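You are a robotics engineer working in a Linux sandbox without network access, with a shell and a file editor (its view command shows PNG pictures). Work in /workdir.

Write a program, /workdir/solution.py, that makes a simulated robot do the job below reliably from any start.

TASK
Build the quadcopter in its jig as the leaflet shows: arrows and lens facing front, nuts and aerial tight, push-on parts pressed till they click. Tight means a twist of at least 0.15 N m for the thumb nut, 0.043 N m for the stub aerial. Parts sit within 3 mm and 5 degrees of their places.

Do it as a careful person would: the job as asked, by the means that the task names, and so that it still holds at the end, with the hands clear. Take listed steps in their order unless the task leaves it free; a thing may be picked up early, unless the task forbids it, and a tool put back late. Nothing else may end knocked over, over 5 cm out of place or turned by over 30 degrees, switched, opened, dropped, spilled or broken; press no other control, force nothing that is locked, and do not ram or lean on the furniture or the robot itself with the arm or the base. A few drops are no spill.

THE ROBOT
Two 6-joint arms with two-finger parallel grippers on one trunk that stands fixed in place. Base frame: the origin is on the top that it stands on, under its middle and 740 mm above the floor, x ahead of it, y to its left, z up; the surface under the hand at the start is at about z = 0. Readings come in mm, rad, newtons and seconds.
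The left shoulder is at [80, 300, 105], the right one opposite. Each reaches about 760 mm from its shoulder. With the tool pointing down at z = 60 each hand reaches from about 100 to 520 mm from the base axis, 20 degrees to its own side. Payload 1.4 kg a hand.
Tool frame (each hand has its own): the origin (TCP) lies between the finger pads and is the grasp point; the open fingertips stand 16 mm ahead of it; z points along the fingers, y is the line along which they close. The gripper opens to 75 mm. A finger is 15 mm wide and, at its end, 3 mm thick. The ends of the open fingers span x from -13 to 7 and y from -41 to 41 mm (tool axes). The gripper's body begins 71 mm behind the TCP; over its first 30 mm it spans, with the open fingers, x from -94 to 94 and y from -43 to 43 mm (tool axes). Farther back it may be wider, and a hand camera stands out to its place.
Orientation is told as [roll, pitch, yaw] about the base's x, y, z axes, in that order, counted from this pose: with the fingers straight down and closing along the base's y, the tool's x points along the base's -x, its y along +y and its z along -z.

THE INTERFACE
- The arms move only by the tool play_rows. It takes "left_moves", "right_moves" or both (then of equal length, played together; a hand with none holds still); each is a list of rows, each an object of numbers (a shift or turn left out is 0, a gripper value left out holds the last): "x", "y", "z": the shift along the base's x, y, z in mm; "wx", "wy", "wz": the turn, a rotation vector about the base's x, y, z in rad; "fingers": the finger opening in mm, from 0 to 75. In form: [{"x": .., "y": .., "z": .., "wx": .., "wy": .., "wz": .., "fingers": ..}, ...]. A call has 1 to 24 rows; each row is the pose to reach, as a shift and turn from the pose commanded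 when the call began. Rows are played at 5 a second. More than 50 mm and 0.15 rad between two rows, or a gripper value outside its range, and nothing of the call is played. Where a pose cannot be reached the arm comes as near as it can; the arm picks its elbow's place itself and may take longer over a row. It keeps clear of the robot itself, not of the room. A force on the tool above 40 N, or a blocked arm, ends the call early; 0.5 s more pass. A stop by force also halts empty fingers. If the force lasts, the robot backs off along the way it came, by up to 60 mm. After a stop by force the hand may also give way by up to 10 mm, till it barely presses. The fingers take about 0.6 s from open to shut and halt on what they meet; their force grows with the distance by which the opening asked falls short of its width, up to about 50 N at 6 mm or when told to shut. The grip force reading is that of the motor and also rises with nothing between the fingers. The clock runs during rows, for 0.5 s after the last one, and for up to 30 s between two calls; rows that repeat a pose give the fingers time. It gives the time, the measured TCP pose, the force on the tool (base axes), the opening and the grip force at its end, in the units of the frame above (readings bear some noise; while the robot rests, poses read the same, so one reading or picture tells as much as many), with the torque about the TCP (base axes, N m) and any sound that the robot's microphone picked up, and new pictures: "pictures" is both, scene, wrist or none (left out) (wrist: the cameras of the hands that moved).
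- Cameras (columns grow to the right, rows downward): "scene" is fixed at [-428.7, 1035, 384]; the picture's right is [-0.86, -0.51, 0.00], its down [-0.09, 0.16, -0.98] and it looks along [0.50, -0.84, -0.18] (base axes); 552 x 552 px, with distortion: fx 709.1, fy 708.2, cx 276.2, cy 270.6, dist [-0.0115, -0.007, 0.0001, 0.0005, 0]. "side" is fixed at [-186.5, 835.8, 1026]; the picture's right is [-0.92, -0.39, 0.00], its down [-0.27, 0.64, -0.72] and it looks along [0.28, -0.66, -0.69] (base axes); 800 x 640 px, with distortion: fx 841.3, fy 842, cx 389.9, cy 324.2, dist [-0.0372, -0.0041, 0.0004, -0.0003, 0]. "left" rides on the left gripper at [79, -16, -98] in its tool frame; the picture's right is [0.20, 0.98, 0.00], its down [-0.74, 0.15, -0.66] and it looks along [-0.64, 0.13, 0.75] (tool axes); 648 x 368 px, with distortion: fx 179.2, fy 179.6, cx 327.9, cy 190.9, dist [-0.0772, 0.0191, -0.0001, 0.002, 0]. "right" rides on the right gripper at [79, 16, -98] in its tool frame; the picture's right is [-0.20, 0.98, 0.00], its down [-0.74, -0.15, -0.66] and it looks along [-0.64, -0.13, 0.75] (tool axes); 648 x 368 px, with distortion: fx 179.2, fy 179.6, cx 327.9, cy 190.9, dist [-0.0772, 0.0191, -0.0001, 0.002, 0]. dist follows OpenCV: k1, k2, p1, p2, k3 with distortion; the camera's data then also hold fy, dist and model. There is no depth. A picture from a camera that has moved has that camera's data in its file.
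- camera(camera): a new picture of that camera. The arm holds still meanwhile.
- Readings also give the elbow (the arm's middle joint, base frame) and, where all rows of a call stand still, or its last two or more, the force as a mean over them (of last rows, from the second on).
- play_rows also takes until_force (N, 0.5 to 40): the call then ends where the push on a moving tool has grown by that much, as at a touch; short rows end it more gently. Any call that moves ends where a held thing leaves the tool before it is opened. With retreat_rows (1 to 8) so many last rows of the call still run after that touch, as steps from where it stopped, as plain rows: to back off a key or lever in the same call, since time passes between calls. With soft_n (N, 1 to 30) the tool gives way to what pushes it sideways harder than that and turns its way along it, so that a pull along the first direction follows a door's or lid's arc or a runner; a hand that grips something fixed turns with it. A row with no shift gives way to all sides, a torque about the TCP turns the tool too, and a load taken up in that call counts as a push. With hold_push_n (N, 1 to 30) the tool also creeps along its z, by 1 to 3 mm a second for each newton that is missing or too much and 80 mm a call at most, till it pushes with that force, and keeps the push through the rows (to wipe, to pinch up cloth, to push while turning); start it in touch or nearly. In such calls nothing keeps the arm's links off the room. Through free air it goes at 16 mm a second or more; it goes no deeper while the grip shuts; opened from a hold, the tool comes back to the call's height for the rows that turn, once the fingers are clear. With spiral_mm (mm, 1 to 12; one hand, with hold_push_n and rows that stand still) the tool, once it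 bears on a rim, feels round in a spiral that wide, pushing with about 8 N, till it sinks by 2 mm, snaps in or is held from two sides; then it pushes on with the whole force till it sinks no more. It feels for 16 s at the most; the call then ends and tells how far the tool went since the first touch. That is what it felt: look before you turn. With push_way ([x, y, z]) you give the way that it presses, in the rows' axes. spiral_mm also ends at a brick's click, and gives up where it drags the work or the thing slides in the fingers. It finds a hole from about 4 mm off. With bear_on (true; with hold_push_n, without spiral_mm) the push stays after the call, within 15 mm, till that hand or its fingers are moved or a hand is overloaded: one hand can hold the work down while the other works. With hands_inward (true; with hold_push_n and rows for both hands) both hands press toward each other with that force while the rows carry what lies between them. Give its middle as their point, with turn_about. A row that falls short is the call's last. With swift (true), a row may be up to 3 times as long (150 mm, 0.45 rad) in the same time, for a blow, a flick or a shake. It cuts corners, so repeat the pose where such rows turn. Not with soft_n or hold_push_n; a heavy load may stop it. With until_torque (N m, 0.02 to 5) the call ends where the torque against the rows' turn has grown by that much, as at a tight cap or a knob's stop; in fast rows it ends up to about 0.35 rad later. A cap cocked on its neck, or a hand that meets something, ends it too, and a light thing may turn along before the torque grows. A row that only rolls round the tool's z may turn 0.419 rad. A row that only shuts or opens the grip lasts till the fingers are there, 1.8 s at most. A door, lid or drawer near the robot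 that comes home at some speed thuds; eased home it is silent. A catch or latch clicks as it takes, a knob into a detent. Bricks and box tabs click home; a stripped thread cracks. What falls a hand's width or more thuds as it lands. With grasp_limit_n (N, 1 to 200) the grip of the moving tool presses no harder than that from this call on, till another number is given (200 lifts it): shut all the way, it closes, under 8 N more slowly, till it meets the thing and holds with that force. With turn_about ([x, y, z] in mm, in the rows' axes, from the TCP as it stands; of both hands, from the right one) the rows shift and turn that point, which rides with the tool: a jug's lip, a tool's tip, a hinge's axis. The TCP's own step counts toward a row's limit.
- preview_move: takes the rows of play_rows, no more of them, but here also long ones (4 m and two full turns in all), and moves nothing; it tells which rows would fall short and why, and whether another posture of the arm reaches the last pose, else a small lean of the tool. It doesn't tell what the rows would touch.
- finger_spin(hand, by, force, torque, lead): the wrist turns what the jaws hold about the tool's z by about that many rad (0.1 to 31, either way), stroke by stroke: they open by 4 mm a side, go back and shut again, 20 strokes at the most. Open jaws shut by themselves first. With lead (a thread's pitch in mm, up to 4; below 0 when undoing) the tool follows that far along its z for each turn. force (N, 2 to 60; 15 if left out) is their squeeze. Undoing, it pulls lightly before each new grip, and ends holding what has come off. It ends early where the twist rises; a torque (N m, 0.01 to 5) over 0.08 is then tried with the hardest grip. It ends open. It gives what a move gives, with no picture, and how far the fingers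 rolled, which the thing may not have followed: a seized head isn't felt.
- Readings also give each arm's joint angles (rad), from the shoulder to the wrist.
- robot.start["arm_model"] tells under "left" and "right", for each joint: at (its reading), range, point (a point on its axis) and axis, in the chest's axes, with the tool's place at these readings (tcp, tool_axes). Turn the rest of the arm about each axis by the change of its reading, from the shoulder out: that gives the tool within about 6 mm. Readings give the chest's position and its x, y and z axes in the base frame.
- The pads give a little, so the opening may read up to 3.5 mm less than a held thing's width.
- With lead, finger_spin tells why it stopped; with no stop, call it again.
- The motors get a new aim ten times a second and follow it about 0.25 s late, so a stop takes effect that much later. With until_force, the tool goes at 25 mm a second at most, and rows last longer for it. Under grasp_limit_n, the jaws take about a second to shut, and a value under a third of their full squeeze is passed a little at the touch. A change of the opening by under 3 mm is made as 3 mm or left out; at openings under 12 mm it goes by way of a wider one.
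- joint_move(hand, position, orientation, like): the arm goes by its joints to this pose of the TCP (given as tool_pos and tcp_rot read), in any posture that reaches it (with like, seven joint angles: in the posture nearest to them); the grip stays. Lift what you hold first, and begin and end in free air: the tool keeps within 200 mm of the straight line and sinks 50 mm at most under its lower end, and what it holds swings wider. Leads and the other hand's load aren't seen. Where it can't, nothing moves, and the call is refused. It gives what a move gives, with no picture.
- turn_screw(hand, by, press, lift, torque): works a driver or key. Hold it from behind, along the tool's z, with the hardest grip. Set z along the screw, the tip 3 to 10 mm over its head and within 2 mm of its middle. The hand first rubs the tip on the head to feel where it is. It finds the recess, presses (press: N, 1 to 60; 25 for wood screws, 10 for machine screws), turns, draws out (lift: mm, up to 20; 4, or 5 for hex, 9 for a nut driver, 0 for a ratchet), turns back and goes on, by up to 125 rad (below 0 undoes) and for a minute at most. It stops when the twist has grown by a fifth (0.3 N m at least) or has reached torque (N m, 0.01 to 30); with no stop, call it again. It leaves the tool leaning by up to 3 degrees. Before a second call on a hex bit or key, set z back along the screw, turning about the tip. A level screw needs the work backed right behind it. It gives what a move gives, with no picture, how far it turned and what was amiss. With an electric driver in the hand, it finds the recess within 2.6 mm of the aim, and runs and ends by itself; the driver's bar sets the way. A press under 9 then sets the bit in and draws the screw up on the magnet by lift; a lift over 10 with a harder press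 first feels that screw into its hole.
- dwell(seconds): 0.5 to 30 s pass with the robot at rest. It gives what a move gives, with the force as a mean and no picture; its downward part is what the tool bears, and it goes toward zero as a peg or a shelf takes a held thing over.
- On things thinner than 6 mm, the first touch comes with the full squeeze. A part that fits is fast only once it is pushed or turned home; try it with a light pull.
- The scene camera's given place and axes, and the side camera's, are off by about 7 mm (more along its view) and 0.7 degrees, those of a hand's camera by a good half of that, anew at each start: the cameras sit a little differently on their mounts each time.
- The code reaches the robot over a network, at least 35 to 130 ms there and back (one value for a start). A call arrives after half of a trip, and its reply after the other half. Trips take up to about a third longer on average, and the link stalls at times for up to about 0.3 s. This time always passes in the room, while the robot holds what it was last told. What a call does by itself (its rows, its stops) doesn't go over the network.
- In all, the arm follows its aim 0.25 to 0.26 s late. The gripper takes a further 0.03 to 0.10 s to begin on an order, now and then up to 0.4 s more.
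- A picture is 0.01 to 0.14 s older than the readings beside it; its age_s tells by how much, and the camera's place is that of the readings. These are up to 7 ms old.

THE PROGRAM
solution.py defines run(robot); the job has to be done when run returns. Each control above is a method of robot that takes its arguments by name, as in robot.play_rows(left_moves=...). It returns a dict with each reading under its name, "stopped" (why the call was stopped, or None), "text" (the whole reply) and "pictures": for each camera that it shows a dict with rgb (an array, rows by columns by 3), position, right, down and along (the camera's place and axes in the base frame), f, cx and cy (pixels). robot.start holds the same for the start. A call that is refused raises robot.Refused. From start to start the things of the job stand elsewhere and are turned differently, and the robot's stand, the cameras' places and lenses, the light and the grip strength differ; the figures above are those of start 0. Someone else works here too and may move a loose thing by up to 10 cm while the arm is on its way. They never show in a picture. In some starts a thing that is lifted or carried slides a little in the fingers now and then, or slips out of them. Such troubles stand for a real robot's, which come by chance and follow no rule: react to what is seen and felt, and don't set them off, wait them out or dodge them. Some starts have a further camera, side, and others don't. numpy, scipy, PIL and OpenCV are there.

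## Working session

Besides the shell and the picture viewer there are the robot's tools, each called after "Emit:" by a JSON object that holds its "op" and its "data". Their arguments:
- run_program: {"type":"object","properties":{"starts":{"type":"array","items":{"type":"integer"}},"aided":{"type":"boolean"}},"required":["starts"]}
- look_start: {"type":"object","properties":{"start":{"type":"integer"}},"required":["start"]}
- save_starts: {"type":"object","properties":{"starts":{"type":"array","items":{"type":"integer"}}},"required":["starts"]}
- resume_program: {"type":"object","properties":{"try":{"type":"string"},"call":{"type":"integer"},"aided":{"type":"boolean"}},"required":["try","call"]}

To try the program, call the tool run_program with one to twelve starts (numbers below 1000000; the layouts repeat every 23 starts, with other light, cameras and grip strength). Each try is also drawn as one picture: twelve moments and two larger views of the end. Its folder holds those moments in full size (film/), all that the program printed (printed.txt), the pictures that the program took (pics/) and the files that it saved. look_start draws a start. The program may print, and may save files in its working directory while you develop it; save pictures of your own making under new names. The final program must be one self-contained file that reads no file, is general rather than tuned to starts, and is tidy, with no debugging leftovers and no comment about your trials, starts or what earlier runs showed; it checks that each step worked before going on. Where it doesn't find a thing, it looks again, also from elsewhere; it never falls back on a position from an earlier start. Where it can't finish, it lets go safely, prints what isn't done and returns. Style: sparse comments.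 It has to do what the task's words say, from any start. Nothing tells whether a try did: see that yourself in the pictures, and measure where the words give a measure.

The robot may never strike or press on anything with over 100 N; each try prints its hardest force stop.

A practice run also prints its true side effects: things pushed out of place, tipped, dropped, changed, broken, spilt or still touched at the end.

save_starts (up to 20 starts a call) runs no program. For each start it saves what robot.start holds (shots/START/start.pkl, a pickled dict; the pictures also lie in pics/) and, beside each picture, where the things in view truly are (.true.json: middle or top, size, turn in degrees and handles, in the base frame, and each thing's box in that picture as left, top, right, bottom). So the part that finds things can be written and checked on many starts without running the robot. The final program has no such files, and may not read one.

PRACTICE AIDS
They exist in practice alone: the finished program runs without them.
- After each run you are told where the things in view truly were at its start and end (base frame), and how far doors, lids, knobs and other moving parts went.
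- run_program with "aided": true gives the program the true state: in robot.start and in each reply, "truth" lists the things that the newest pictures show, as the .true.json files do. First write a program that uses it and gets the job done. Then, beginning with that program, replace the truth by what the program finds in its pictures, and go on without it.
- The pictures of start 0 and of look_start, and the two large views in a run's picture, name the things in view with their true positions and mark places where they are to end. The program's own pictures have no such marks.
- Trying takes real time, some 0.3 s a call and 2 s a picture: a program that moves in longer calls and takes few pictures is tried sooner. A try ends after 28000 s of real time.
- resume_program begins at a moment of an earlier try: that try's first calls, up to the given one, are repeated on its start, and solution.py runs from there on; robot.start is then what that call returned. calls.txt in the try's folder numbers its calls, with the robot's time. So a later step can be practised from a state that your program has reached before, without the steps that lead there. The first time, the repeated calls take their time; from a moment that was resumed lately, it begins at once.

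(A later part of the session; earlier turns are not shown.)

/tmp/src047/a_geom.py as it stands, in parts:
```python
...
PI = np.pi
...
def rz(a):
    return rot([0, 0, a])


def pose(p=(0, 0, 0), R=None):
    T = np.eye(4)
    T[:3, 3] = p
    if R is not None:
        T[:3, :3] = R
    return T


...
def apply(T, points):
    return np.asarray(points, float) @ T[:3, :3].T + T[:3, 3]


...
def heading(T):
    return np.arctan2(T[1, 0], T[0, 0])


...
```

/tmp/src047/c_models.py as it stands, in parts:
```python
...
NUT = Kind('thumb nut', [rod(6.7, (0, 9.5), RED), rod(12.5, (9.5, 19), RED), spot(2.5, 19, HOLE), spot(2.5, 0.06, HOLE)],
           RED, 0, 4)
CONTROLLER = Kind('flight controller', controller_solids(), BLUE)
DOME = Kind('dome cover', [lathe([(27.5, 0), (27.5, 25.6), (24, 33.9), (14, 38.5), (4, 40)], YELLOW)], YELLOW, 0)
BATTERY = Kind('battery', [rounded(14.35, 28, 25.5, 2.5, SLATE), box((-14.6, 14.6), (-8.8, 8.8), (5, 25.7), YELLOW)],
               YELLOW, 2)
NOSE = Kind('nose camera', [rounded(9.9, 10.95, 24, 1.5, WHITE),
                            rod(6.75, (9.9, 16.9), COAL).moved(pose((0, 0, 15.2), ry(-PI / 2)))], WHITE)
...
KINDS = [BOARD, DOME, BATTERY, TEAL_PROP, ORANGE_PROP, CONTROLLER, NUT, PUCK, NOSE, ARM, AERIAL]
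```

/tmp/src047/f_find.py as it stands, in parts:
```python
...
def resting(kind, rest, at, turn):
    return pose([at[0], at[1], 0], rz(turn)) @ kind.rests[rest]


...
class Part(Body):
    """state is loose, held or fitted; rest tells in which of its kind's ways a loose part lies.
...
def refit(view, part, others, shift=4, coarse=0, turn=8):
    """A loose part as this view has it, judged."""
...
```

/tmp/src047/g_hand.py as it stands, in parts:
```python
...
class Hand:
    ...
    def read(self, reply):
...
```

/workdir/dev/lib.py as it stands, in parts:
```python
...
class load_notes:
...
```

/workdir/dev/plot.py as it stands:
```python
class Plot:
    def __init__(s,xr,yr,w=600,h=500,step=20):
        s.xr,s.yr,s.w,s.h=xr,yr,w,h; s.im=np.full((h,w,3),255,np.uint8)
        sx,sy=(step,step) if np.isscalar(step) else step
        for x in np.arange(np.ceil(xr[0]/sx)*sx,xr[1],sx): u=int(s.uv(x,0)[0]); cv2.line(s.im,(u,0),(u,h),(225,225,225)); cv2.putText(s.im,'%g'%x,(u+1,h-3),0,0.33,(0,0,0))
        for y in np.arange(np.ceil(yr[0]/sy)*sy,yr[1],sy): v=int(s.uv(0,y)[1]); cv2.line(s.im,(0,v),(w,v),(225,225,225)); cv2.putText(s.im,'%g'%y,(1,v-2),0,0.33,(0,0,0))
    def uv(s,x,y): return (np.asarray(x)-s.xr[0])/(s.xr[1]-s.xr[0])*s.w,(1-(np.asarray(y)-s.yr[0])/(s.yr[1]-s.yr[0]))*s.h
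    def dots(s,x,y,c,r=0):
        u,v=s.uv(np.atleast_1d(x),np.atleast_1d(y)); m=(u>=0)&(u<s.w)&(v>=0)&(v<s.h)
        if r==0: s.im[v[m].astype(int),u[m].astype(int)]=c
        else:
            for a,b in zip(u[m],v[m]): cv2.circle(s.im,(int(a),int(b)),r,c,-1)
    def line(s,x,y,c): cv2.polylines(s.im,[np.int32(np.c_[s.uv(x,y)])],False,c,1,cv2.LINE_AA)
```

```bash
cd /workdir && awk '/== flight controller/{f=1} /== dome/{f=0} f' runs/047_start124/log.txt | cut -c1-200 | head -70
```

```text
== flight controller [ 391. -270.] right last cost 2.3 pen 0.0 tilt 18/18 t 1332.7
hover #80 sup 0.59 ext 384 match 0.46 shown 1.00 [ 1.1  1.1 -0.  -0.  -0.   1.8] gap 46.0 F [0.8 0.6 0.2]
closed #81 sup 0.39 ext 334 match 0.19 shown 0.98 [ 0.2  0.3  0.   0.  -0.  -0. ] gap 30.9 F [-0.6  0.1  1. ] [-1.2 -0.6  0.8 -0.1  0.2 -0.2]
goal [379.2  72.3  48.5]
jig #82 sup 0.42 ext 717 [ 0.1 -0.8 -0.2  0.1  0.3  0.2] [ 0.2 -0.7 -0.   0.  -0.  -0.3]
held #83 sup 0.25 ext 320 match 0.39 shown 0.98 [-0.  0.  0.  0. -0. -0.] [0.44 0.33] slid 0.0
jig #84 sup 0.40 ext 707 [ 0.5 -0.9  0.   0.1  0.2  0.1] [-0.  -0.7 -0.   0.  -0.  -0.2]
held #85 sup 0.25 ext 320 match 0.39 shown 0.98 [-0.  0.  0.  0. -0. -0.] [0.44 0.32] slid 0.0
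lined up [-0.   0.1  8.7 -0.1 -0.  -0.1] [0. 0. 0.]
lowered [ 0.4  0.5  1.1  0.3 -0.1 -0.1] gap 30.9 F [-0.1 -0.6  0.9]  TRUE [[384.0, 71.0, 55.0], 89.0, 0]
 push 8 sunk 1.6 [-0.7 -0.5 -2.1 -0.2  0.4  0.1] gap 30.9 F [ 0.2 -1.1  7.9]  TRUE [[384.0, 71.0, 55.0], 89.0, 0]
 push 13 sunk 3.0 [-1.7 -0.7 -3.8 -0.2  0.4  0.1] gap 30.9 F [ 0.1  0.9 14.7]  TRUE [[384.0, 70.0, 55.0], 89.0, 1]
 push 17 sunk 4.1 [-3.  -1.4 -5.2 -0.3  0.7  0.3] gap 30.9 F [-0.6  0.2 16.8]  TRUE [[384.0, 70.0, 54.0], 89.0, 1]
 push 20 sunk 6.1 [-3.5 -1.8 -7.4 -0.7  1.   0.2] gap 30.9 F [ 1.8  1.6 19.6]  TRUE [[384.0, 70.0, 53.0], 89.0, 0]
 push 23 sunk 8.2 [-4.8 -2.6 -9.7 -0.5  1.   0.3] gap 30.9 F [ 0.8  1.8 21.4]  TRUE [[384.0, 70.0, 54.0], 89.0, 0]
fitted #86 sup 0.54 ext 389 match 0.51 shown 1.00 [-0.  -0.4  0.3 -0.  -0.  -0.4]
jig #87 sup 0.53 ext 578 [ 0.4 -1.  -0.7 -0.1  0.1 -0.1] [-0.4 -0.6 -0.   0.  -0.  -0.1]
 push 9 sunk 2.7 [-0.8 -1.8 -3.3 -0.8  0.4  0.2] gap 0.0 F [0.8 1.5 7.6]  TRUE [[384.0, 70.0, 53.0], 90.0, 0]
 push 16 sunk 4.6 [-1.4 -2.6 -5.8 -0.8  0.4  0.1] gap 0.0 F [ 1.9  1.7 17.2]  TRUE [[384.0, 70.0, 53.0], 90.0, 0]
 push 21 sunk 6.2 [-2.3 -2.4 -7.7 -0.9  0.7  0.1] gap 0.0 F [ 0.5  1.4 20.4]  TRUE [[384.0, 70.0, 53.0], 90.0, 0]
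 push 25 sunk 8.4 [ -3.3  -3.4 -10.2  -1.2   1.    0.2] gap 0.0 F [ 0.2  0.3 23.7]  TRUE [[384.0, 70.0, 53.0], 90.0, 0]
jig #88 sup 0.53 ext 569 [ 0.6 -1.4 -1.  -0.1  0.1 -0.2] [-0.3 -0.6 -0.   0.  -0.  -0.2]
 push 9 sunk 1.8 [-0.9 -1.7 -2.5 -0.6  0.2  0.2] gap 0.0 F [0.1 1.2 8.4]  TRUE [[384.0, 70.0, 53.0], 90.0, 0]
 push 16 sunk 3.8 [-1.7 -2.  -4.9 -0.8  0.5  0.1] gap 0.0 F [ 0.3  0.9 15.6]  TRUE [[384.0, 70.0, 53.0], 90.0, 0]
 push 21 sunk 5.4 [-2.3 -2.2 -6.9 -1.   0.7  0.2] gap 0.0 F [ 0.2  0.6 19.7]  TRUE [[384.0, 70.0, 53.0], 90.0, 0]
 push 25 sunk 7.3 [-3.3 -2.7 -9.1 -1.1  0.8  0.2] gap 0.0 F [ 1.6  2.8 25.7]  TRUE [[384.0, 70.0, 53.0], 90.0, 0]
 push 29 sunk 12.8 [ -3.9  -3.5 -14.9  -1.4   1.1   0.3] gap 0.0 F [ 1.8  2.4 26.8]  TRUE [[384.0, 70.0, 53.0], 90.0, 0]
jig #89 sup 0.53 ext 568 [ 0.3 -1.2 -0.8 -0.1  0.  -0.2] [-0.4 -0.6 -0.   0.  -0.  -0.1]
 push 9 sunk 2.8 [-1.  -2.1 -3.4 -0.6  0.2  0.2] gap 0.0 F [ 0.4 -0.3  8. ]  TRUE [[384.0, 70.0, 53.0], 90.0, 0]
 push 16 sunk 4.5 [-2.2 -2.4 -5.6 -0.7  0.4  0.1] gap 0.0 F [-1.   0.7 15.6]  TRUE [[384.0, 70.0, 53.0], 90.0, 0]
 push 21 sunk 6.1 [-3.2 -2.5 -7.6 -1.   0.7  0.3] gap 0.0 F [ 1.   0.7 19.9]  TRUE [[384.0, 70.0, 53.0], 90.0, 0]
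 push 25 sunk 8.0 [-4.  -3.  -9.8 -1.2  1.   0.4] gap 0.0 F [-0.8  0.9 24. ]  TRUE [[384.0, 70.0, 53.0], 90.0, 0]
Trying again: the flight controller has not clicked.
== flight controller [379.  72.] left via cost 5.0 pen 0.0 tilt 9/9 t 1443.8
hover #90 sup 0.59 ext 401 match 0.53 shown 1.00 [-0.4  0.1  0.   0.  -0.  -0.1] gap 46.1 F [-0.2 -0.3 -0.3]
closed #91 sup 0.46 ext 371 match 0.38 shown 0.99 [-0.3 -0.  -0.   0.  -0.  -0. ] gap 30.9 F [ 0.1  0.2 -0.3] [ 0.4  0.1  0.2  0.1 -0.1  0.2]
held #92 sup 0.46 ext 371 match 0.38 shown 0.99 [ 0. -0. -0.  0. -0. -0.] [0.65 0.53] slid 0.0
held #93 sup 0.43 ext 371 match 0.37 shown 0.99 [ 0.   0.  -0.1 -0.  -0.  -0. ] [0.61 0.5 ] slid 0.0
down [ 1.4 -0.1 -0.2 -0.  -0.2  0.4] gap 30.9 F [0.1 0.5 5. ]
left #94 sup 0.64 ext 407 match 0.60 shown 1.00 [ 1.4 -0.5 -0.  -0.  -0.  -0.1]
== flight controller [195.  84.] left last cost 0.5 pen 0.0 tilt 0/0 t 1479.5
hover #95 sup 0.64 ext 396 match 0.46 shown 1.00 [ 0.2 -1.5  0.  -0.   0.   0.2] gap 45.9 F [ 0.   0.3 -0.2]
closed #96 sup 0.51 ext 366 match 0.30 shown 0.99 [ 0.4  0.2 -0.  -0.   0.  -0. ] gap 31.0 F [-0.3 -0.7  1.5] [-0.9 -0.9  0.9 -0.   0.2 -0.3]
goal [379.2  72.3  48.5]
jig #97 sup 0.48 ext 720 [-0.2 -0.3  0.2  0.1 -0.  -0. ] [-0.4 -0.7  0.  -0.   0.   0. ]
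held #98 sup 0.49 ext 367 match 0.34 shown 0.99 [-0.1  0.   0.  -0.1 -0.   0. ] [0.66 0.54] slid 0.0
jig #99 sup 0.47 ext 767 [-0.3 -0.2  0.2  0.   0.1  0. ] [-0.5 -0.7  0.  -0.   0.   0. ]
held #100 sup 0.48 ext 367 match 0.30 shown 0.99 [-0.1 -0.   0.  -0.1 -0.  -0. ] [0.63 0.52] slid 0.0
lined up [ 0.2 -0.2  8.7  0.  -0.1 -0.2] [0. 0. 0.]
lowered [-0.3 -0.8  1.2 -0.1  0.1 -0.2] gap 31.0 F [1.7 0.  3.4]  TRUE [[384.0, 71.0, 55.0], 89.0, 0]
 push 8 sunk -0.8 [ 0.  -0.3 -0.4  0.1  0.2  0.1] gap 31.0 F [ 1.6 -2.4  9.1]  TRUE [[384.0, 71.0, 55.0], 90.0, 0]
 push 13 sunk -0.4 [-0.3 -0.3 -1.5  0.   0.3 -0. ] gap 31.0 F [ 0.7 -0.1 14.8]  TRUE [[384.0, 70.0, 55.0], 89.0, 0]
 push 17 sunk 0.3 [ 0.  -0.5 -2.8  0.   0.3  0. ] gap 31.0 F [-1.6  0.  15. ]  TRUE [[384.0, 70.0, 53.0], 89.0, 0]
 push 20 sunk 0.0 [-0.2 -0.6 -2.9  0.1  0.5  0. ] gap 31.0 F [-1.6  1.1 19.1]  TRUE [[384.0, 70.0, 54.0], 89.0, 0]
 push 23 sunk -0.1 [-0.4 -0.7 -3.3  0.1  0.3 -0.1] gap 31.0 F [-0.9 -0.2 22. ]  TRUE [[384.0, 70.0, 53.0], 89.0, 0]
jig #101 sup 0.48 ext 771 [-0.3 -0.3  0.1  0.  -0.  -0. ] [-0.3 -0.8  0.  -0.   0.   0. ]
held #102 sup 0.48 ext 367 match 0.32 shown 0.99 [-0.1  0.   0.  -0.  -0.   0. ] [0.64 0.51] slid 0.0
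lined up [-0.5  0.5  7.5  0.2  0.1  0. ] [0. 0. 0.]
lowered [-0.8  0.7  4.6 -0.1 -0.1  0. ] gap 31.0 F [ 0.9 -1.3  5.2]  TRUE [[383.0, 72.0, 58.0], 90.0, 0]
 stirred [ 1.6 -1.   4.6  0.2  0.1 -0.1] gap 31.0 F [-2.6  2.  -1.5] TRUE [[386.0, 70.0, 58.0], 90.0, 0]
lowered [ 1.  -0.8  0.9 -0.1  0.3 -0. ] gap 31.0 F [ 1.8 -1.1  4. ]  TRUE [[385.0, 70.0, 55.0], 90.0, 0]
 push 8 sunk -0.6 [-0.5 -0.  -0.5 -0.   0.1  0.1] gap 31.0 F [0.5 0.3 7.8]  TRUE [[385.0, 70.0, 55.0], 90.0, 0]
 push 13 sunk -0.7 [-0.4 -0.6 -1.2  0.2  0.4 -0. ] gap 31.0 F [-0.3  0.6 11.7]  TRUE [[385.0, 70.0, 55.0], 90.0, 1]
 push 17 sunk -0.1 [-0.8 -0.9 -2.4  0.2  0.4 -0. ] gap 31.0 F [-1.6  0.8 14.4]  TRUE [[385.0, 70.0, 54.0], 90.0, 0]
 push 20 sunk -0.1 [-0.8 -0.9 -2.8  0.2  0.4 -0.1] gap 31.0 F [ 0.6  1.  18.8]  TRUE [[385.0, 70.0, 54.0], 90.0, 0]
 push 23 sunk -0.0 [-0.9 -1.3 -3.3  0.1  0.3 -0. ] gap 31.0 F [-1.1 -0.2 22.5]  TRUE [[385.0, 70.0, 53.0], 90.0, 0]
jig #103 sup 0.47 ext 745 [-0.4 -0.   0.2  0.1  0.  -0. ] [ 0.1 -0.7  0.  -0.   0.   0. ]
held #104 sup 0.47 ext 366 match 0.31 shown 0.99 [-0.1 -0.   0.1 -0.  -0.   0. ] [0.63 0.51] slid 0.0
lined up [-0.1  0.3  6.8 -0.1  0.1  0. ] [0. 0. 0.]
lowered [ 0.5  0.3  1.2 -0.2  0.   0.2] gap 31.0 F [ 2.8 -2.3  3.1]  TRUE [[385.0, 71.0, 55.0], 90.0, 0]
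```

```bash
cd /workdir && awk '/== flight controller/{f=1} /== dome/{f=0} f' runs/047_start126/log.txt | cut -c1-220 | head -90
```

```text
== flight controller [ 656. -481.] right via cost 11.6 pen 2.1 tilt 42/42 t 1641.0
hover #95 sup 0.46 ext 341 match 0.57 shown 1.00 [ 6.2  1.2  0.   0.  -0.   1.3] gap 52.8 F [-0.2 -0.5  0.3]
closed #96 sup 0.28 ext 320 match 0.55 shown 1.00 [-1.6 -0.7 -0.   0.  -0.   0. ] gap 31.2 F [ 0.  -0.4  0.8] [-2.2 -1.8 -2.9 -0.2  0.9 -0.3]
held #97 sup 0.28 ext 320 match 0.55 shown 1.00 [-0. -0. -0.  0. -0.  0.] [0.56 0.46] slid 0.0
Trying again: the flight controller has slipped out.
== flight controller [ 581. -488.] right via cost 32.3 pen 0.2 tilt 44/35 t 1676.3
hover #98 sup 0.78 ext 189 match 0.69 shown 1.00 [ 0.6 -3.4  0.   0.   0.   0.5] gap 41.0 F [0.2 0.5 0.1]
closed #99 sup 0.43 ext 176 match 0.52 shown 0.99 [ 1.  -0.7  0.   0.  -0.  -0. ] gap 30.7 F [-0.8  0.1  2.5] [ 0.2  0.9 -1.1  0.3 -0.  -0. ]
held #100 sup 0.43 ext 178 match 0.52 shown 0.99 [ 0.  0.  0. -0. -0. -0.] [0.68 0.64] slid 0.0
held #101 sup 0.95 ext 183 match 0.78 shown 1.00 [ 0.   0.2  3.2 -1.2 -0.8 -0.2] [1.12 1.22 1.2  1.2  1.17 0.88] slid 3.6
held #102 sup 0.95 ext 183 match 0.79 shown 1.00 [-0.   0.   0.1 -0.  -0.  -0. ] [1.35 1.23] slid 0.0
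down [ 0.1 -0.  -2.3  0.  -0.4 -0.1] gap 30.7 F [ 0.   0.7 -0.1]
left #103 sup 0.13 ext 327 match 0.06 shown 1.00 [-2.2  1.2  0.  -0.  -0.  -0.9]
== flight controller [ 223. -113.] right via cost 2.8 pen 0.4 tilt 40/35 t 1727.5
hover #104 sup 0.50 ext 419 match 0.41 shown 1.00 [-0.  -0.2 -0.   0.   0.   2.5] gap 40.8 F [-1.2  0.7 -0.2]
closed #105 sup 0.24 ext 402 match 0.10 shown 0.98 [-0.3 -0.3 -0.   0.   0.  -0. ] gap 31.0 F [-0.4 -1.2  1. ] [ 0.4 -0.4  0.5 -0.  -0.  -0.2]
held #106 sup 0.26 ext 379 match 0.10 shown 0.99 [-0.1 -0.  -0.1  0.   0.  -0. ] [0.31 0.24 0.22 0.21 0.19 0.11] slid 0.0
held #107 sup 0.52 ext 379 match 0.47 shown 0.99 [-0.1 -0.2 -0.1  0.   0.  -0.1] [0.76 0.67] slid 0.0
down [ 0.6 -0.7 -1.3 -0.1  0.   0. ] gap 31.0 F [ 0.  -1.7 -0.3]
left #108 sup 0.38 ext 330 match 0.31 shown 1.00 [-0.5  0.2  0.   0.  -0.  -0.2]
== flight controller [ 222. -112.] right last cost 0.5 pen 0.0 tilt 0/0 t 1764.2
hover #109 sup 0.97 ext 380 match 0.68 shown 1.00 [ 0.3  1.3 -0.  -0.   0.  -0.2] gap 46.1 F [ 0.3  0.7 -1.4]
closed #110 sup 0.89 ext 377 match 0.46 shown 0.99 [ 0.1  0.4 -0.   0.  -0.  -0. ] gap 31.2 F [0.2 0.2 1.9] [-0.1  0.   1.4 -0.  -0.1  0.3]
goal [390.3 -82.   48.5]
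jig #111 sup 0.43 ext 696 [-0.6  1.5  0.2 -0.1  0.   0.2] [-0.1  0.1  0.   0.   0.  -0.7]
held #112 sup 0.64 ext 377 match 0.20 shown 0.99 [-0.   0.  -0.  -0.   0.  -0.1] [0.74 0.62] slid 0.0
jig #113 sup 0.46 ext 712 [-0.4  0.6  0.  -0.  -0.   0.1] [-0.1  0.1  0.  -0.   0.  -0.7]
held #114 sup 0.66 ext 379 match 0.16 shown 0.99 [-0.   0.   0.   0.   0.  -0.1] [0.74 0.63] slid 0.0
lined up [-1.4 -1.6  8.2 -0.3  0.4  0.1] [0. 0. 0.]
lowered [-0.2  0.   1.8  0.1  0.   0.1] gap 31.2 F [-0.6 -1.1  2.4]  TRUE [[384.0, -80.0, 55.0], -90.0, 0]
 push 8 sunk 0.2 [-0.4  0.2 -1.  -0.1  0.3 -0. ] gap 31.2 F [-0.3 -1.2  6.8]  TRUE [[384.0, -80.0, 55.0], -90.0, 0]
 push 13 sunk 0.2 [-0.7  0.5 -1.5  0.   0.4 -0.1] gap 31.2 F [ 0.4 -0.4 13.2]  TRUE [[384.0, -80.0, 55.0], -90.0, 0]
 push 17 sunk 0.1 [-0.7  0.5 -1.8  0.   0.4 -0.1] gap 31.2 F [ 0.8 -0.3 17.3]  TRUE [[384.0, -80.0, 54.0], -90.0, 0]
 push 20 sunk 1.0 [-0.6  0.5 -3.  -0.1  0.5 -0.1] gap 31.2 F [-0.9  0.2 20.3] heard: snap TRUE [[384.0, -80.0, 54.0], -90.0, 0]
fitted #115 sup 0.80 ext 388 match 0.36 shown 1.00 [-0.   0.2  0.4  0.1  0.1 -0.1]
## step 10 call 943 t 1804 cpu 128 rss 368
```

```bash
cd /workdir && cat > /tmp/t9.py <<'EOF'
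exec(open('dev/lib.py').read())
K={k.name:k for k in KINDS}
for folder in sorted(os.path.basename(f) for f in glob.glob('runs/047_*')+glob.glob('runs/045_*'))[int(sys.argv[1])::2]:
    N=load_notes(folder)
    for k,(tag,d,b) in enumerate(N.L):
        if tag=='hover' and b[0][0] in ('power board','flight controller','nose camera'):
            v=N[k][1]; kind=K[b[0][0]]; T=b[0][1]; out=[]
            for t in range(4):
                c=kind.middle*[1,1,0]
                p=refit(v,Part(kind,T@pose(c,rz(t*PI/2))@pose(-c)),[],4,2)
                out.append((p.support,p.match,p.extent))
            out=np.array(out); s=out[:,0]+out[:,1]
            print(folder,k,kind.name[:6],'sup',out[:,0],'match',out[:,1],'margin %.2f'%(s[0]-s[1:].max()),flush=True)
EOF
(python /tmp/t9.py 0 > /tmp/o1.txt 2>&1 &  python /tmp/t9.py 1 > /tmp/o2.txt 2>&1; wait); cat /tmp/o1.txt /tmp/o2.txt | sort -k3,3 -s | awk '{print $NF, $0}' | sort -k4,4 -k1,1n | awk '{c[$4]++; if(c[$4]<=9)print}'
```

```text
-0.41 047_start124 90 flight sup [0.29 0.22 0.59 0.22] match [0.53 0.51 0.64 0.5 ] margin -0.41
-0.40 047_start124 111 flight sup [0.29 0.23 0.59 0.23] match [0.51 0.5  0.62 0.5 ] margin -0.40
-0.39 047_start124 116 flight sup [0.64 0.56 0.93 0.54] match [0.45 0.45 0.55 0.48] margin -0.39
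-0.39 047_start124 95 flight sup [0.64 0.55 0.93 0.54] match [0.46 0.47 0.57 0.5 ] margin -0.39
-0.37 047_start126 104 flight sup [0.53 0.49 0.77 0.5 ] match [0.41 0.43 0.54 0.43] margin -0.37
-0.34 047_start124 80 flight sup [0.57 0.51 0.84 0.51] match [0.46 0.46 0.54 0.47] margin -0.34
-0.00 047_start126 98 flight sup [0.78 0.78 0.78 0.78] match [0.69 0.69 0.69 0.69] margin -0.00
0.11 047_start126 95 flight sup [0.47 0.41 0.37 0.41] match [0.57 0.52 0.51 0.52] margin 0.11
0.12 045_start103 81 flight sup [0.57 0.48 0.44 0.45] match [0.5  0.47 0.45 0.45] margin 0.12
0.20 047_start122 107 nose c sup [0.35 0.22 0.19 0.22] match [0.51 0.41 0.28 0.45] margin 0.20
0.22 045_start107 110 nose c sup [0.41 0.21 0.31 0.19] match [ 0.09 -0.03 -0.02 -0.04] margin 0.22
0.23 047_start117 106 nose c sup [0.48 0.27 0.21 0.34] match [0.23 0.04 0.08 0.14] margin 0.23
0.23 047_start118 110 nose c sup [0.6  0.41 0.45 0.45] match [0.6  0.46 0.4  0.51] margin 0.23
0.25 045_start100 107 nose c sup [0.61 0.45 0.34 0.39] match [0.16 0.07 0.07 0.01] margin 0.25
0.25 047_start115 112 nose c sup [0.37 0.23 0.17 0.23] match [0.18 0.07 0.06 0.05] margin 0.25
0.27 045_start100 101 nose c sup [0.6  0.43 0.45 0.45] match [0.48 0.27 0.36 0.26] margin 0.27
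0.27 047_start116 103 nose c sup [0.45 0.14 0.27 0.16] match [0.45 0.15 0.36 0.37] margin 0.27
0.27 047_start116 108 nose c sup [0.61 0.39 0.41 0.38] match [0.49 0.31 0.42 0.33] margin 0.27
0.12 045_start108 34 power  sup [0.62 0.46 0.52 0.46] match [0.24 0.2  0.21 0.2 ] margin 0.12
0.12 045_start96 34 power  sup [0.55 0.37 0.46 0.38] match [0.53 0.49 0.5  0.47] margin 0.12
0.13 045_start103 36 power  sup [0.54 0.36 0.43 0.36] match [0.4  0.36 0.37 0.35] margin 0.13
0.13 047_start126 34 power  sup [0.63 0.43 0.52 0.44] match [0.44 0.41 0.42 0.39] margin 0.13
0.14 045_start100 33 power  sup [0.68 0.48 0.57 0.48] match [0.5  0.45 0.47 0.44] margin 0.14
0.14 045_start107 48 power  sup [0.7  0.49 0.6  0.5 ] match [0.56 0.52 0.52 0.5 ] margin 0.14
0.14 045_start109 32 power  sup [0.61 0.42 0.5  0.42] match [0.58 0.54 0.55 0.52] margin 0.14
0.14 047_start115 32 power  sup [0.68 0.46 0.56 0.47] match [0.49 0.46 0.47 0.44] margin 0.14
0.14 047_start117 34 power  sup [0.6  0.42 0.49 0.42] match [0.35 0.31 0.33 0.32] margin 0.14
```

```bash
cd /workdir && cat > /tmp/t9.py <<'EOF'
exec(open('dev/lib.py').read())
K={k.name:k for k in KINDS}
print({k.name:[np.round(T[2,:3],2).tolist() for T in k.rests] for k in (NOSE,NUT,CONTROLLER,BATTERY,DOME)}) if sys.argv[1]=='0' else 0
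for folder in sorted(os.path.basename(f) for f in glob.glob('runs/047_*')+glob.glob('runs/045_*'))[int(sys.argv[1])::2]:
    N=load_notes(folder)
    for k,(tag,d,b) in enumerate(N.L):
        if tag=='hover' and b[0][0] in ('nose camera','thumb nut','flight controller') and b[0][1][2,2]>0.99 and b[0][1][2,3]<1:
            v=N[k][1]; kind=K[b[0][0]]; T=b[0][1]; out=[]
            for r in range(len(kind.rests)):
              for t in range(4 if kind.fold or abs(kind.rests[r][2,2])<0.9 else 1):
                p=refit(v,Part(kind,resting(kind,r,apply(T,kind.middle),heading(T)+t*PI/2),r),[],4,2)
                out.append((p.support,p.match,p.extent,p.merit,r,t))
            out=np.array(out); s=out[:,0]+out[:,1]; j=1+s[1:].argmax(); m=(out[:,0]-0.2)*out[:,2]
            print(folder,k,kind.name[:6],out[0,:4],'best other',out[j],'merit ratio %.2f'%(out[1:,3].max()/max(out[0,3],1)),'ext ratio %.2f'%(m[1:].max()/max(m[0],1)),'margin %.2f'%(s[0]-s[j]),flush=True)
EOF
(python /tmp/t9.py 0 > /tmp/o1.txt 2>&1 &  python /tmp/t9.py 1 > /tmp/o2.txt 2>&1; wait); head -1 /tmp/o1.txt; cat /tmp/o1.txt /tmp/o2.txt | grep margin | awk '{print $NF, $0}' | sort -k4,4 -k1,1n | awk '{c[$4]++; if(c[$4]<=12)print}' | sed 's/  */ /g'
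```

```text
{'nose camera': [[0.0, 0.0, 1.0], [-0.0, -1.0, -0.0], [-0.0, 1.0, -0.0], [-1.0, 0.0, 0.0], [-0.0, 0.0, -1.0], [0.73, 0.0, 0.68], [1.0, 0.0, 0.0]], 'thumb nut': [[0.0, 0.0, 1.0], [-0.0, 0.0, -1.0], [0.85, 0.0, 0.52]], 'flight controller': [[0.0, 0.0, 1.0], [0.04, 0.0, -1.0], [-1.0, 0.0, 0.0], [-0.0, 1.0, -0.0], [-0.0, -1.0, -0.0], [1.0, 0.0, 0.0]], 'battery': [[0.0, 0.0, 1.0], [-0.0, 0.0, -1.0], [-1.0, 0.0, 0.0], [-0.0, 1.0, -0.0]], 'dome cover': [[0.0, 0.0, 1.0], [-0.0, 0.0, -1.0], [1.0, 0.0, 0.0]]}
-0.39 047_start124 116 flight [ 0.64 0.45 398.9 438.26] best other [ 0.93 0.55 410.09 702.58 0. 2. ] merit ratio 1.60 ext ratio 1.68 margin -0.39
-0.39 047_start124 95 flight [ 0.64 0.46 396.73 447.77] best other [ 0.93 0.57 407.77 720. 0. 2. ] merit ratio 1.61 ext ratio 1.70 margin -0.39
-0.38 047_start124 80 flight [ 0.57 0.46 384.18 373.6 ] best other [ 0.9 0.51 220.82 567.38 1. 1. ] merit ratio 1.52 ext ratio 1.70 margin -0.38
-0.17 047_start126 95 flight [ 0.47 0.57 339.09 321.32] best other [ 0.66 0.55 212.44 406.1 1. 3. ] merit ratio 1.26 ext ratio 1.07 margin -0.17
-0.11 045_start103 81 flight [ 0.57 0.5 317.75 313.18] best other [ 0.69 0.49 197.88 353.7 1. 2. ] merit ratio 1.13 ext ratio 0.83 margin -0.11
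-0.08 045_start111 74 flight [ 0.51 0.5 312.8 278.62] best other [ 0.6 0.5 187.07 315.6 1. 0. ] merit ratio 1.13 ext ratio 0.76 margin -0.08
-0.07 047_start115 87 flight [ 0.83 0.66 338.28 661.12] best other [ 0.91 0.64 186.97 708.9 1. 3. ] merit ratio 1.07 ext ratio 0.70 margin -0.07
-0.03 045_start103 86 flight [ 0.74 0.2 389.51 213.71] best other [ 0.77 0.2 224.43 220.93 1. 1. ] merit ratio 1.03 ext ratio 0.61 margin -0.03
-0.02 045_start107 89 flight [ 0.92 0.71 361.11 839.14] best other [ 0.93 0.71 177.13 859.8 1. 2. ] merit ratio 1.02 ext ratio 0.60 margin -0.02
-0.02 047_start122 86 flight [ 0.84 0.69 373.06 794.62] best other [ 0.85 0.7 195.3 809.13 1. 1. ] merit ratio 1.02 ext ratio 0.62 margin -0.02
-0.01 045_start114 90 flight [ 0.84 0.68 403.42 787.04] best other [ 0.87 0.66 226.82 798.2 1. 2. ] merit ratio 1.01 ext ratio 0.59 margin -0.01
-0.01 045_start93 79 flight [ 0.9 0.71 356.43 862.69] best other [ 0.91 0.72 190.07 884.12 1. 0. ] merit ratio 1.02 ext ratio 0.61 margin -0.01
-0.11 047_start118 110 nose c [ 0.6 0.6 121.25 348.1 ] best other [ 0.68 0.63 60.19 347.58 5. 0. ] merit ratio 1.00 ext ratio 0.85 margin -0.11
-0.07 047_start116 108 nose c [ 0.61 0.49 172.51 283.04] best other [ 0.71 0.47 60.24 255.76 5. 2. ] merit ratio 0.90 ext ratio 0.59 margin -0.07
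-0.07 047_start123 104 nose c [ 0.62 0.53 179.12 311.54] best other [ 0.77 0.45 58.77 267.71 5. 2. ] merit ratio 0.86 ext ratio 0.66 margin -0.07
-0.07 047_start125 118 nose c [ 0.61 0.4 163.74 230.41] best other [ 0.76 0.33 56.39 189. 5. 2. ] merit ratio 0.82 ext ratio 0.60 margin -0.07
-0.06 045_start100 101 nose c [ 0.6 0.48 188.3 269.95] best other [ 0.74 0.4 86.78 224.14 5. 2. ] merit ratio 0.83 ext ratio 0.73 margin -0.06
-0.02 045_start105 123 nose c [ 0.61 0.48 175.49 273.84] best other [ 0.7 0.41 61.9 222.74 5. 2. ] merit ratio 0.81 ext ratio 0.57 margin -0.02
0.01 045_start107 116 nose c [ 0.66 0.33 178.02 196.19] best other [ 0.7 0.28 61.54 149.65 5. 2. ] merit ratio 0.76 ext ratio 0.58 margin 0.01
0.02 047_start116 103 nose c [ 0.45 0.45 154.42 234.15] best other [ 0.44 0.45 148.22 224.11 1. 0. ] merit ratio 0.96 ext ratio 0.90 margin 0.02
0.03 047_start122 107 nose c [ 0.35 0.51 129.97 229.67] best other [ 0.51 0.32 61.6 145.07 5. 0. ] merit ratio 0.88 ext ratio 0.98 margin 0.03
0.05 045_start93 111 nose c [ 0.47 0.47 151.26 245.59] best other [ 0.42 0.46 142.85 220.63 1. 0. ] merit ratio 0.90 ext ratio 0.79 margin 0.05
0.06 047_start126 135 nose c [ 0.43 0.2 178.09 93.49] best other [ 0.37 0.2 172.58 91.07 1. 0. ] merit ratio 0.97 ext ratio 0.73 margin 0.06
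0.08 047_start124 146 nose c [ 0.6 0.5 171.78 281.27] best other [ 0.54 0.47 81.93 216.12 5. 2. ] merit ratio 0.78 ext ratio 0.58 margin 0.08
-0.09 045_start103 54 thumb [ 0.66 0.24 165.22 121.89] best other [ 0.59 0.4 143.98 189.67 2. 0. ] merit ratio 1.56 ext ratio 0.73 margin -0.09
-0.09 045_start103 63 thumb [ 0.65 0.24 165.55 118.91] best other [ 0.57 0.41 143.98 189.1 2. 2. ] merit ratio 1.59 ext ratio 0.71 margin -0.09
-0.07 045_start103 50 thumb [ 0.66 0.21 166.35 108.84] best other [ 0.57 0.38 147.13 173.66 2. 2. ] merit ratio 1.60 ext ratio 0.71 margin -0.07
-0.07 045_start108 67 thumb [ 0.67 0.11 165.46 55.12] best other [ 0.61 0.23 144.75 112.65 2. 0. ] merit ratio 2.04 ext ratio 0.77 margin -0.07
-0.07 045_start111 40 thumb [ 0.75 0.27 165.71 146.82] best other [ 0.62 0.47 144.22 228. 2. 0. ] merit ratio 1.55 ext ratio 0.66 margin -0.07
-0.07 047_start116 58 thumb [ 0.73 0.3 169.69 167.24] best other [ 0.6 0.5 146.79 243.79 2. 0. ] merit ratio 1.46 ext ratio 0.66 margin -0.07
-0.07 047_start118 71 thumb [ 0.75 0.29 158.43 157.84] best other [ 0.63 0.47 141.07 233.14 2. 0. ] merit ratio 1.48 ext ratio 0.70 margin -0.07
-0.06 045_start93 60 thumb [ 0.74 0.26 163.62 141.26] best other [ 0.62 0.44 143.34 213.48 2. 0. ] merit ratio 1.51 ext ratio 0.68 margin -0.06
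-0.05 045_start103 67 thumb [ 0.66 0.23 165.91 115.03] best other [ 0.57 0.37 145.76 171.45 2. 0. ] merit ratio 1.49 ext ratio 0.71 margin -0.05
-0.05 045_start105 70 thumb [ 0.78 0.29 168.72 164.13] best other [ 0.63 0.49 146.47 241.41 2. 2. ] merit ratio 1.47 ext ratio 0.64 margin -0.05
-0.05 045_start111 67 thumb [ 0.74 0.22 166.87 118.94] best other [ 0.62 0.39 145.29 190.41 2. 0. ] merit ratio 1.60 ext ratio 0.68 margin -0.05
-0.04 045_start105 74 thumb [ 0.58 0.15 167.21 72.07] best other [ 0.57 0.2 150.39 94.34 2. 0. ] merit ratio 1.31 ext ratio 0.88 margin -0.04
```

```bash
cd /workdir && cat /tmp/o1.txt /tmp/o2.txt | grep margin | awk '{print $(NF-2), $0}' | sort -k4,4 -k1,1nr | awk '{c[$4]++; if(c[$4]<=7)print}' | sed 's/  */ /g'; cat src/b_vision.py | sed -n 150,365p
```

```text
1.70 047_start124 80 flight [ 0.57 0.46 384.18 373.6 ] best other [ 0.9 0.51 220.82 567.38 1. 1. ] merit ratio 1.52 ext ratio 1.70 margin -0.38
1.70 047_start124 95 flight [ 0.64 0.46 396.73 447.77] best other [ 0.93 0.57 407.77 720. 0. 2. ] merit ratio 1.61 ext ratio 1.70 margin -0.39
1.68 047_start124 116 flight [ 0.64 0.45 398.9 438.26] best other [ 0.93 0.55 410.09 702.58 0. 2. ] merit ratio 1.60 ext ratio 1.68 margin -0.39
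1.07 047_start126 95 flight [ 0.47 0.57 339.09 321.32] best other [ 0.66 0.55 212.44 406.1 1. 3. ] merit ratio 1.26 ext ratio 1.07 margin -0.17
0.83 045_start103 81 flight [ 0.57 0.5 317.75 313.18] best other [ 0.69 0.49 197.88 353.7 1. 2. ] merit ratio 1.13 ext ratio 0.83 margin -0.11
0.76 045_start111 74 flight [ 0.51 0.5 312.8 278.62] best other [ 0.6 0.5 187.07 315.6 1. 0. ] merit ratio 1.13 ext ratio 0.76 margin -0.08
0.70 047_start115 87 flight [ 0.83 0.66 338.28 661.12] best other [ 0.91 0.64 186.97 708.9 1. 3. ] merit ratio 1.07 ext ratio 0.70 margin -0.07
0.98 047_start122 107 nose c [ 0.35 0.51 129.97 229.67] best other [ 0.51 0.32 61.6 145.07 5. 0. ] merit ratio 0.88 ext ratio 0.98 margin 0.03
0.90 047_start116 103 nose c [ 0.45 0.45 154.42 234.15] best other [ 0.44 0.45 148.22 224.11 1. 0. ] merit ratio 0.96 ext ratio 0.90 margin 0.02
0.85 047_start118 110 nose c [ 0.6 0.6 121.25 348.1 ] best other [ 0.68 0.63 60.19 347.58 5. 0. ] merit ratio 1.00 ext ratio 0.85 margin -0.11
0.79 045_start111 100 nose c [ 0.62 0.58 128. 318.13] best other [ 0.52 0.58 103.65 269.64 4. 2. ] merit ratio 0.85 ext ratio 0.79 margin 0.10
0.79 045_start93 111 nose c [ 0.47 0.47 151.26 245.59] best other [ 0.42 0.46 142.85 220.63 1. 0. ] merit ratio 0.90 ext ratio 0.79 margin 0.05
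0.73 045_start100 101 nose c [ 0.6 0.48 188.3 269.95] best other [ 0.74 0.4 86.78 224.14 5. 2. ] merit ratio 0.83 ext ratio 0.73 margin -0.06
0.73 047_start126 135 nose c [ 0.43 0.2 178.09 93.49] best other [ 0.37 0.2 172.58 91.07 1. 0. ] merit ratio 0.97 ext ratio 0.73 margin 0.06
0.92 045_start114 63 thumb [ 0.46 0.03 166.42 11.57] best other [ 0.46 0. 149.9 1.02 2. 0. ] merit ratio 0.59 ext ratio 0.92 margin 0.02
0.92 045_start114 74 thumb [ 0.45 0.03 167.98 12.25] best other [ 0.46 0.01 147.07 5.94 2. 0. ] merit ratio 0.86 ext ratio 0.92 margin 0.00
0.91 045_start109 67 thumb [ 0.48 0.07 174.04 30.96] best other [ 0.49 0.08 155.16 31.74 2. 0. ] merit ratio 1.04 ext ratio 0.91 margin -0.01
0.88 045_start105 74 thumb [ 0.58 0.15 167.21 72.07] best other [ 0.57 0.2 150.39 94.34 2. 0. ] merit ratio 1.31 ext ratio 0.88 margin -0.04
0.87 047_start120 58 thumb [ 0.56 0.22 161.97 100.58] best other [ 0.54 0.22 145.99 96.5 2. 0. ] merit ratio 0.96 ext ratio 0.87 margin 0.02
0.82 045_start109 56 thumb [ 0.52 0.17 170.25 75.28] best other [ 0.49 0.19 152.94 80.17 2. 0. ] merit ratio 1.07 ext ratio 0.82 margin 0.01
0.81 047_start115 73 thumb [ 0.57 0.17 162.74 76.66] best other [ 0.53 0.18 145.91 79.91 2. 0. ] merit ratio 1.04 ext ratio 0.81 margin 0.02
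    """A picture with its camera's pose T.

    riders are the models that move with the camera. brink is the table's left edge: its normal and distance.
    """

    brink = (0, 1, np.inf)

    def __init__(self, picture, T):
        self.T, self.spread, self.riders = T, None, []
        self.focal = np.array([picture['f'], picture.get('fy', picture['f'])])
        self.centre = np.array([picture['cx'], picture['cy']])
        self.dist = np.array(picture.get('dist', np.zeros(5)), float)
        self.exposure = Exposure(np.array(picture['rgb'], np.uint8))
        self.size = np.array(self.exposure.raw.shape[1::-1])

    def layers(self):
        return develop(self.exposure)

    def pixels(self, local):
        z = np.maximum(local[..., 2], 1e-3)
        x, y = np.clip(local[..., 0] / z, -4, 4), np.clip(local[..., 1] / z, -4, 4)
        k1, k2, p1, p2, k3 = self.dist
        r2 = x * x + y * y
        g = 1 + r2 * (k1 + r2 * (k2 + r2 * k3))
        return np.stack([x * g + 2 * p1 * x * y + p2 * (r2 + 2 * x * x),
                         y * g + 2 * p2 * x * y + p1 * (r2 + 2 * y * y)], -1) * self.focal + self.centre

    def project(self, points):
        return self.pixels((points - self.T[:3, 3]) @ self.T[:3, :3])

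    def rays(self, uv):
        K = np.array([[self.focal[0], 0, self.centre[0]], [0, self.focal[1], self.centre[1]], [0, 0, 1]])
        flat = cv2.undistortPointsIter(np.array(uv, float).reshape(-1, 1, 2), K, self.dist, None, None,
                                       (cv2.TERM_CRITERIA_COUNT, 20, 0)).reshape(-1, 2)
        return unit(np.c_[flat, np.ones(len(flat))]) @ self.T[:3, :3].T

    def on_plane(self, uv, z):
        rays = self.rays(uv)
        return self.T[:3, 3] + rays * ((z - self.T[2, 3]) / np.minimum(rays[:, 2], -0.02))[:, None]

    def inside(self, uv, border=3):
        return ((uv > border) & (uv < self.size - 1 - border)).all(-1)

    def sample(self, uv, layer='image'):
        image = getattr(self.layers(), layer)
        flat = np.asarray(uv, np.float32).reshape(-1, 2)
        grid = np.zeros((len(flat) // 512 + 1, 512, 2), np.float32)
        grid.reshape(-1, 2)[:len(flat)] = flat
        got = cv2.remap(image, grid, None, cv2.INTER_LINEAR, borderMode=cv2.BORDER_REPLICATE)
        return got.reshape(-1, *image.shape[2:])[:len(flat)].reshape(*uv.shape[:-1], *image.shape[2:])

    def with_riders(self, bodies):
        return bodies + [Body(m, self.T @ T, tracked=False) for m, T in self.riders]

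    def trace(self, bodies, rays):
        """Per ray: the body and solid that it meets (-1: none), the distance and the expected colour."""
        depth = np.full(len(rays), 1e5)
        which, solid = np.full(len(rays), -1), np.full(len(rays), -1)
        ground = self.T[:2, 3] - rays[:, :2] * self.T[2, 3] / np.minimum(rays[:, 2:], -0.02)
        colour = np.where((ground @ self.brink[:2] > self.brink[2])[:, None], NEXT_BENCH, TABLE)
        for b, body in enumerate(bodies):
            R = body.T[:3, :3]
            s, normal = body.model.cast((self.T[:3, 3] - body.T[:3, 3]) @ R, rays @ R, depth)
            hit = s >= 0
            which[hit], solid[hit] = b, s[hit]
            shade = 0.58 + 0.42 * np.maximum(normal[hit] @ R[2], -0.3)
            colour[hit] = body.model.colours[s[hit]] * shade[:, None]
        return which, solid, depth, colour


class Edges:
    """The edge points of the tracked bodies that a view should show."""

    def __init__(self, view, bodies):
        eye, found = view.T[:3, 3], []
        for b, body in enumerate(bodies):
            if not body.tracked:
                continue
            m = body.model
            to_eye = (eye - body.T[:3, 3]) @ body.T[:3, :3] - m.points
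            a, c = (to_eye * m.face_a).sum(1) > 0, (to_eye * m.face_b).sum(1) > 0
            idx = np.flatnonzero((a != c) | (a & m.sharp))
            found.append(np.c_[np.full(len(idx), b), idx, m.owner[idx], m.points[idx], apply(body.T, m.points[idx]),
                               m.along[idx] @ body.T[:3, :3].T, m.length[idx], m.trust[m.owner[idx]]])
        rows = np.vstack(found)
        rows = rows[view.inside(view.project(rows[:, 6:9]), 4)]
        body, index, owner = rows[:, :3].astype(int).T
        world, along = rows[:, 6:9], rows[:, 9:12]
        uv = view.project(world)
        tangent = (view.project(world + 0.1 * along) - uv) * 10
        normal = unit(tangent) @ np.array([[0., 1.], [-1., 0.]])
        distance = norm(world - eye)
        side = unit(np.cross(world - eye, along))
        side *= np.sign(((view.project(world + 0.1 * side) - uv) * normal).sum(1))[:, None]
        side *= 0.7 * distance[:, None] / view.focal[0]
        rays = unit(np.vstack([world - side, world + side]) - eye)
        which, solid, depth, colour = (a.reshape(2, len(uv), *a.shape[1:])
                                       for a in view.trace(view.with_riders(bodies), rays))
        own = (which == body) & (solid == owner)
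        covered = ~own & (depth < distance - 2.5)
        change = colour[1] - colour[0]
        keep = own.any(0) & ~covered.any(0) & (norm(change) > 22)
        self.body, self.index, self.local = body[keep], index[keep], rows[keep, 3:6]
        self.uv, self.normal, self.change = uv[keep], normal[keep], change[keep]
        self.sides, self.behind = colour[:, keep], which[:, keep]
        self.weight = (np.minimum(norm(tangent) * rows[:, 12], 4) / 3 * rows[:, 13])[keep]

    def response(self, view, uv):
        """How much the picture looks like each edge at the given pixels (n, k, 2): 0 to about 1."""
        n = self.normal[:, None]
        t = n @ np.array([[0., -0.6], [0.6, 0.]])
        before = (view.sample(uv - n + t) + view.sample(uv - n - t)) / 2
        after = (view.sample(uv + n + t) + view.sample(uv + n - t)) / 2
        step, change = (after - before) @ UNSHADE, self.change @ UNSHADE
        rise = (step * unit(change)[:, None]).sum(-1)
        match = np.maximum(rise, 0) / (norm(step) + 1)
        return rise, match ** 2 * np.tanh(np.maximum(rise, 0) / (0.3 * norm(change)[:, None] + 2.5))

    def search(self, view, reach):
        """Finds each edge along its normal, within reach pixels."""
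        offsets = np.arange(-reach - 0.5, reach + 0.6, 0.5)
        rise, score = self.response(view, self.uv[:, None] + offsets[:, None] * self.normal[:, None])
        peak = (rise[:, 1:-1] >= rise[:, :-2]) & (rise[:, 1:-1] > rise[:, 2:])
        k = (score[:, 1:-1] * peak * np.exp(-0.7 * (offsets[1:-1] / reach) ** 2)).argmax(1)
        n = np.arange(len(k))
        lo, mid, hi = rise[n, k], rise[n, k + 1], rise[n, k + 2]
        self.offset = offsets[k + 1] + 0.25 * np.clip((hi - lo) / np.maximum(2 * mid - lo - hi, 1e-3), -1, 1)
        self.score = score[n, k + 1] * peak[n, k]
        self.seen = self.uv + self.offset[:, None] * self.normal

    def best_shift(self, view, reach, mask=None):
        """The shift of the whole outline in the picture that suits it best."""
        mask = np.ones(len(self.uv), bool) if mask is None else mask
        steps = np.arange(-reach, reach + 0.1, 1.0 if reach < 9 else 1.5)
        shifts = np.array(list(itertools.product(steps, steps)))
        some = self.subset(np.flatnonzero(mask)[::max(1, mask.sum() // 350)])
        total = some.weight @ some.response(view, some.uv[:, None] + shifts)[1] / max(some.weight.sum(), 1e-6)
        k = (total * np.exp(-0.15 * (norm(shifts) / reach) ** 2)).argmax()
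        return shifts[k], total[k]

    def subset(self, idx):
        part = object.__new__(Edges)
        part.uv, part.normal, part.change, part.weight = (self.uv[idx], self.normal[idx], self.change[idx],
                                                          self.weight[idx])
        return part

    def residuals(self, view, bodies):
        """Edge distances in pixels, with the world points and the distances' slopes by them."""
        Ts = np.array([b.T for b in bodies])[self.body]
        world = np.einsum('nij,nj->ni', Ts[:, :3, :3], self.local) + Ts[:, :3, 3]
        uv = view.project(world[:, None] + np.vstack([np.zeros(3), 0.05 * np.eye(3)]))
        slope = ((uv[:, 1:] - uv[:, :1]) * self.normal[:, None]).sum(-1) / 0.05
        return ((self.seen - uv[:, 0]) * self.normal).sum(1), world, slope


EDGE_NOISE = 1.0


def fit(views, bodies, reaches=(5, 3, 2), coarse=0):
    """Moves the views and bodies that have a spread until the models' edges lie on the pictures' edges.

    Leaves in each body the share of its outline that was found (support) and its length in pixels (extent),
    and in each free item its covariance (doubt).
    """
    free = [item for item in views + bodies if item.spread is not None]
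    slot = {id(item): slice(6 * k, 6 * k + 6) for k, item in enumerate(free)}
    priors = [(item.T, np.linalg.inv(item.spread)) for item in free]
    H = np.eye(6 * len(free))
    for stage, reach in enumerate(((0,) if coarse else ()) + tuple(reaches)):
        edges = [Edges(view, bodies) for view in views]
        for view, e in zip(views, edges):
            if not reach:
                e.seen, e.score = e.uv.copy(), np.ones(len(e.uv))
                for b in np.unique(e.body):
                    if view.spread is not None or bodies[b].spread is not None:
                        e.seen[e.body == b] += e.best_shift(view, coarse, e.body == b)[0]
            elif len(e.uv):
                e.search(view, reach)
            else:
                e.seen, e.score = e.uv, np.zeros(0)
        for it in range(4 if free else 0):
            H, g = np.zeros((6 * len(free),) * 2), np.zeros(6 * len(free))
            for item, (T0, info) in zip(free, priors):
                s = slot[id(item)]
                H[s, s] += info
                g[s] += info @ gap_between(T0, item.T)
            for view, e in zip(views, edges):
                r, world, slope = e.residuals(view, bodies)
                J = np.zeros((len(r), len(g)))
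                if view.spread is not None:
                    J[:, slot[id(view)]] = -np.c_[slope, np.cross(world - view.T[:3, 3], slope)]
                for b, body in enumerate(bodies):
                    if body.spread is not None:
                        m = e.body == b
                        J[m, slot[id(body)]] = np.c_[slope[m], np.cross(world[m] - body.T[:3, 3], slope[m])]
                soft = max(reach * (0.6, 0.4, 0.3, 0.25)[it], 0.5) if reach else 30
                w = e.weight * e.score / (1 + (r / soft) ** 2) ** 2 / EDGE_NOISE ** 2
                if not reach:
                    w *= 0.1
                H += J.T @ (J * w[:, None])
                g += J.T @ (w * r)
            step = np.linalg.solve(H, g)
            for item in free:
                item.T = nudged(item.T, step[slot[id(item)]])
    doubt = np.linalg.inv(H)
    for item in free:
        item.doubt = doubt[slot[id(item)], slot[id(item)]]
    found, extent = np.zeros(len(bodies)), np.zeros(len(bodies))
    for view, e in zip(views, edges):
        e.miss = e.residuals(view, bodies)[0]
        np.add.at(found, e.body, e.weight * np.minimum(e.score * 1.5, 1) * np.exp(-0.5 * (e.miss / 0.8) ** 2))
        np.add.at(extent, e.body, e.weight)
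    for body, f, n in zip(bodies, found, extent):
        body.support, body.extent = f / max(n, 1e-6), 3 * n
    return edges
```

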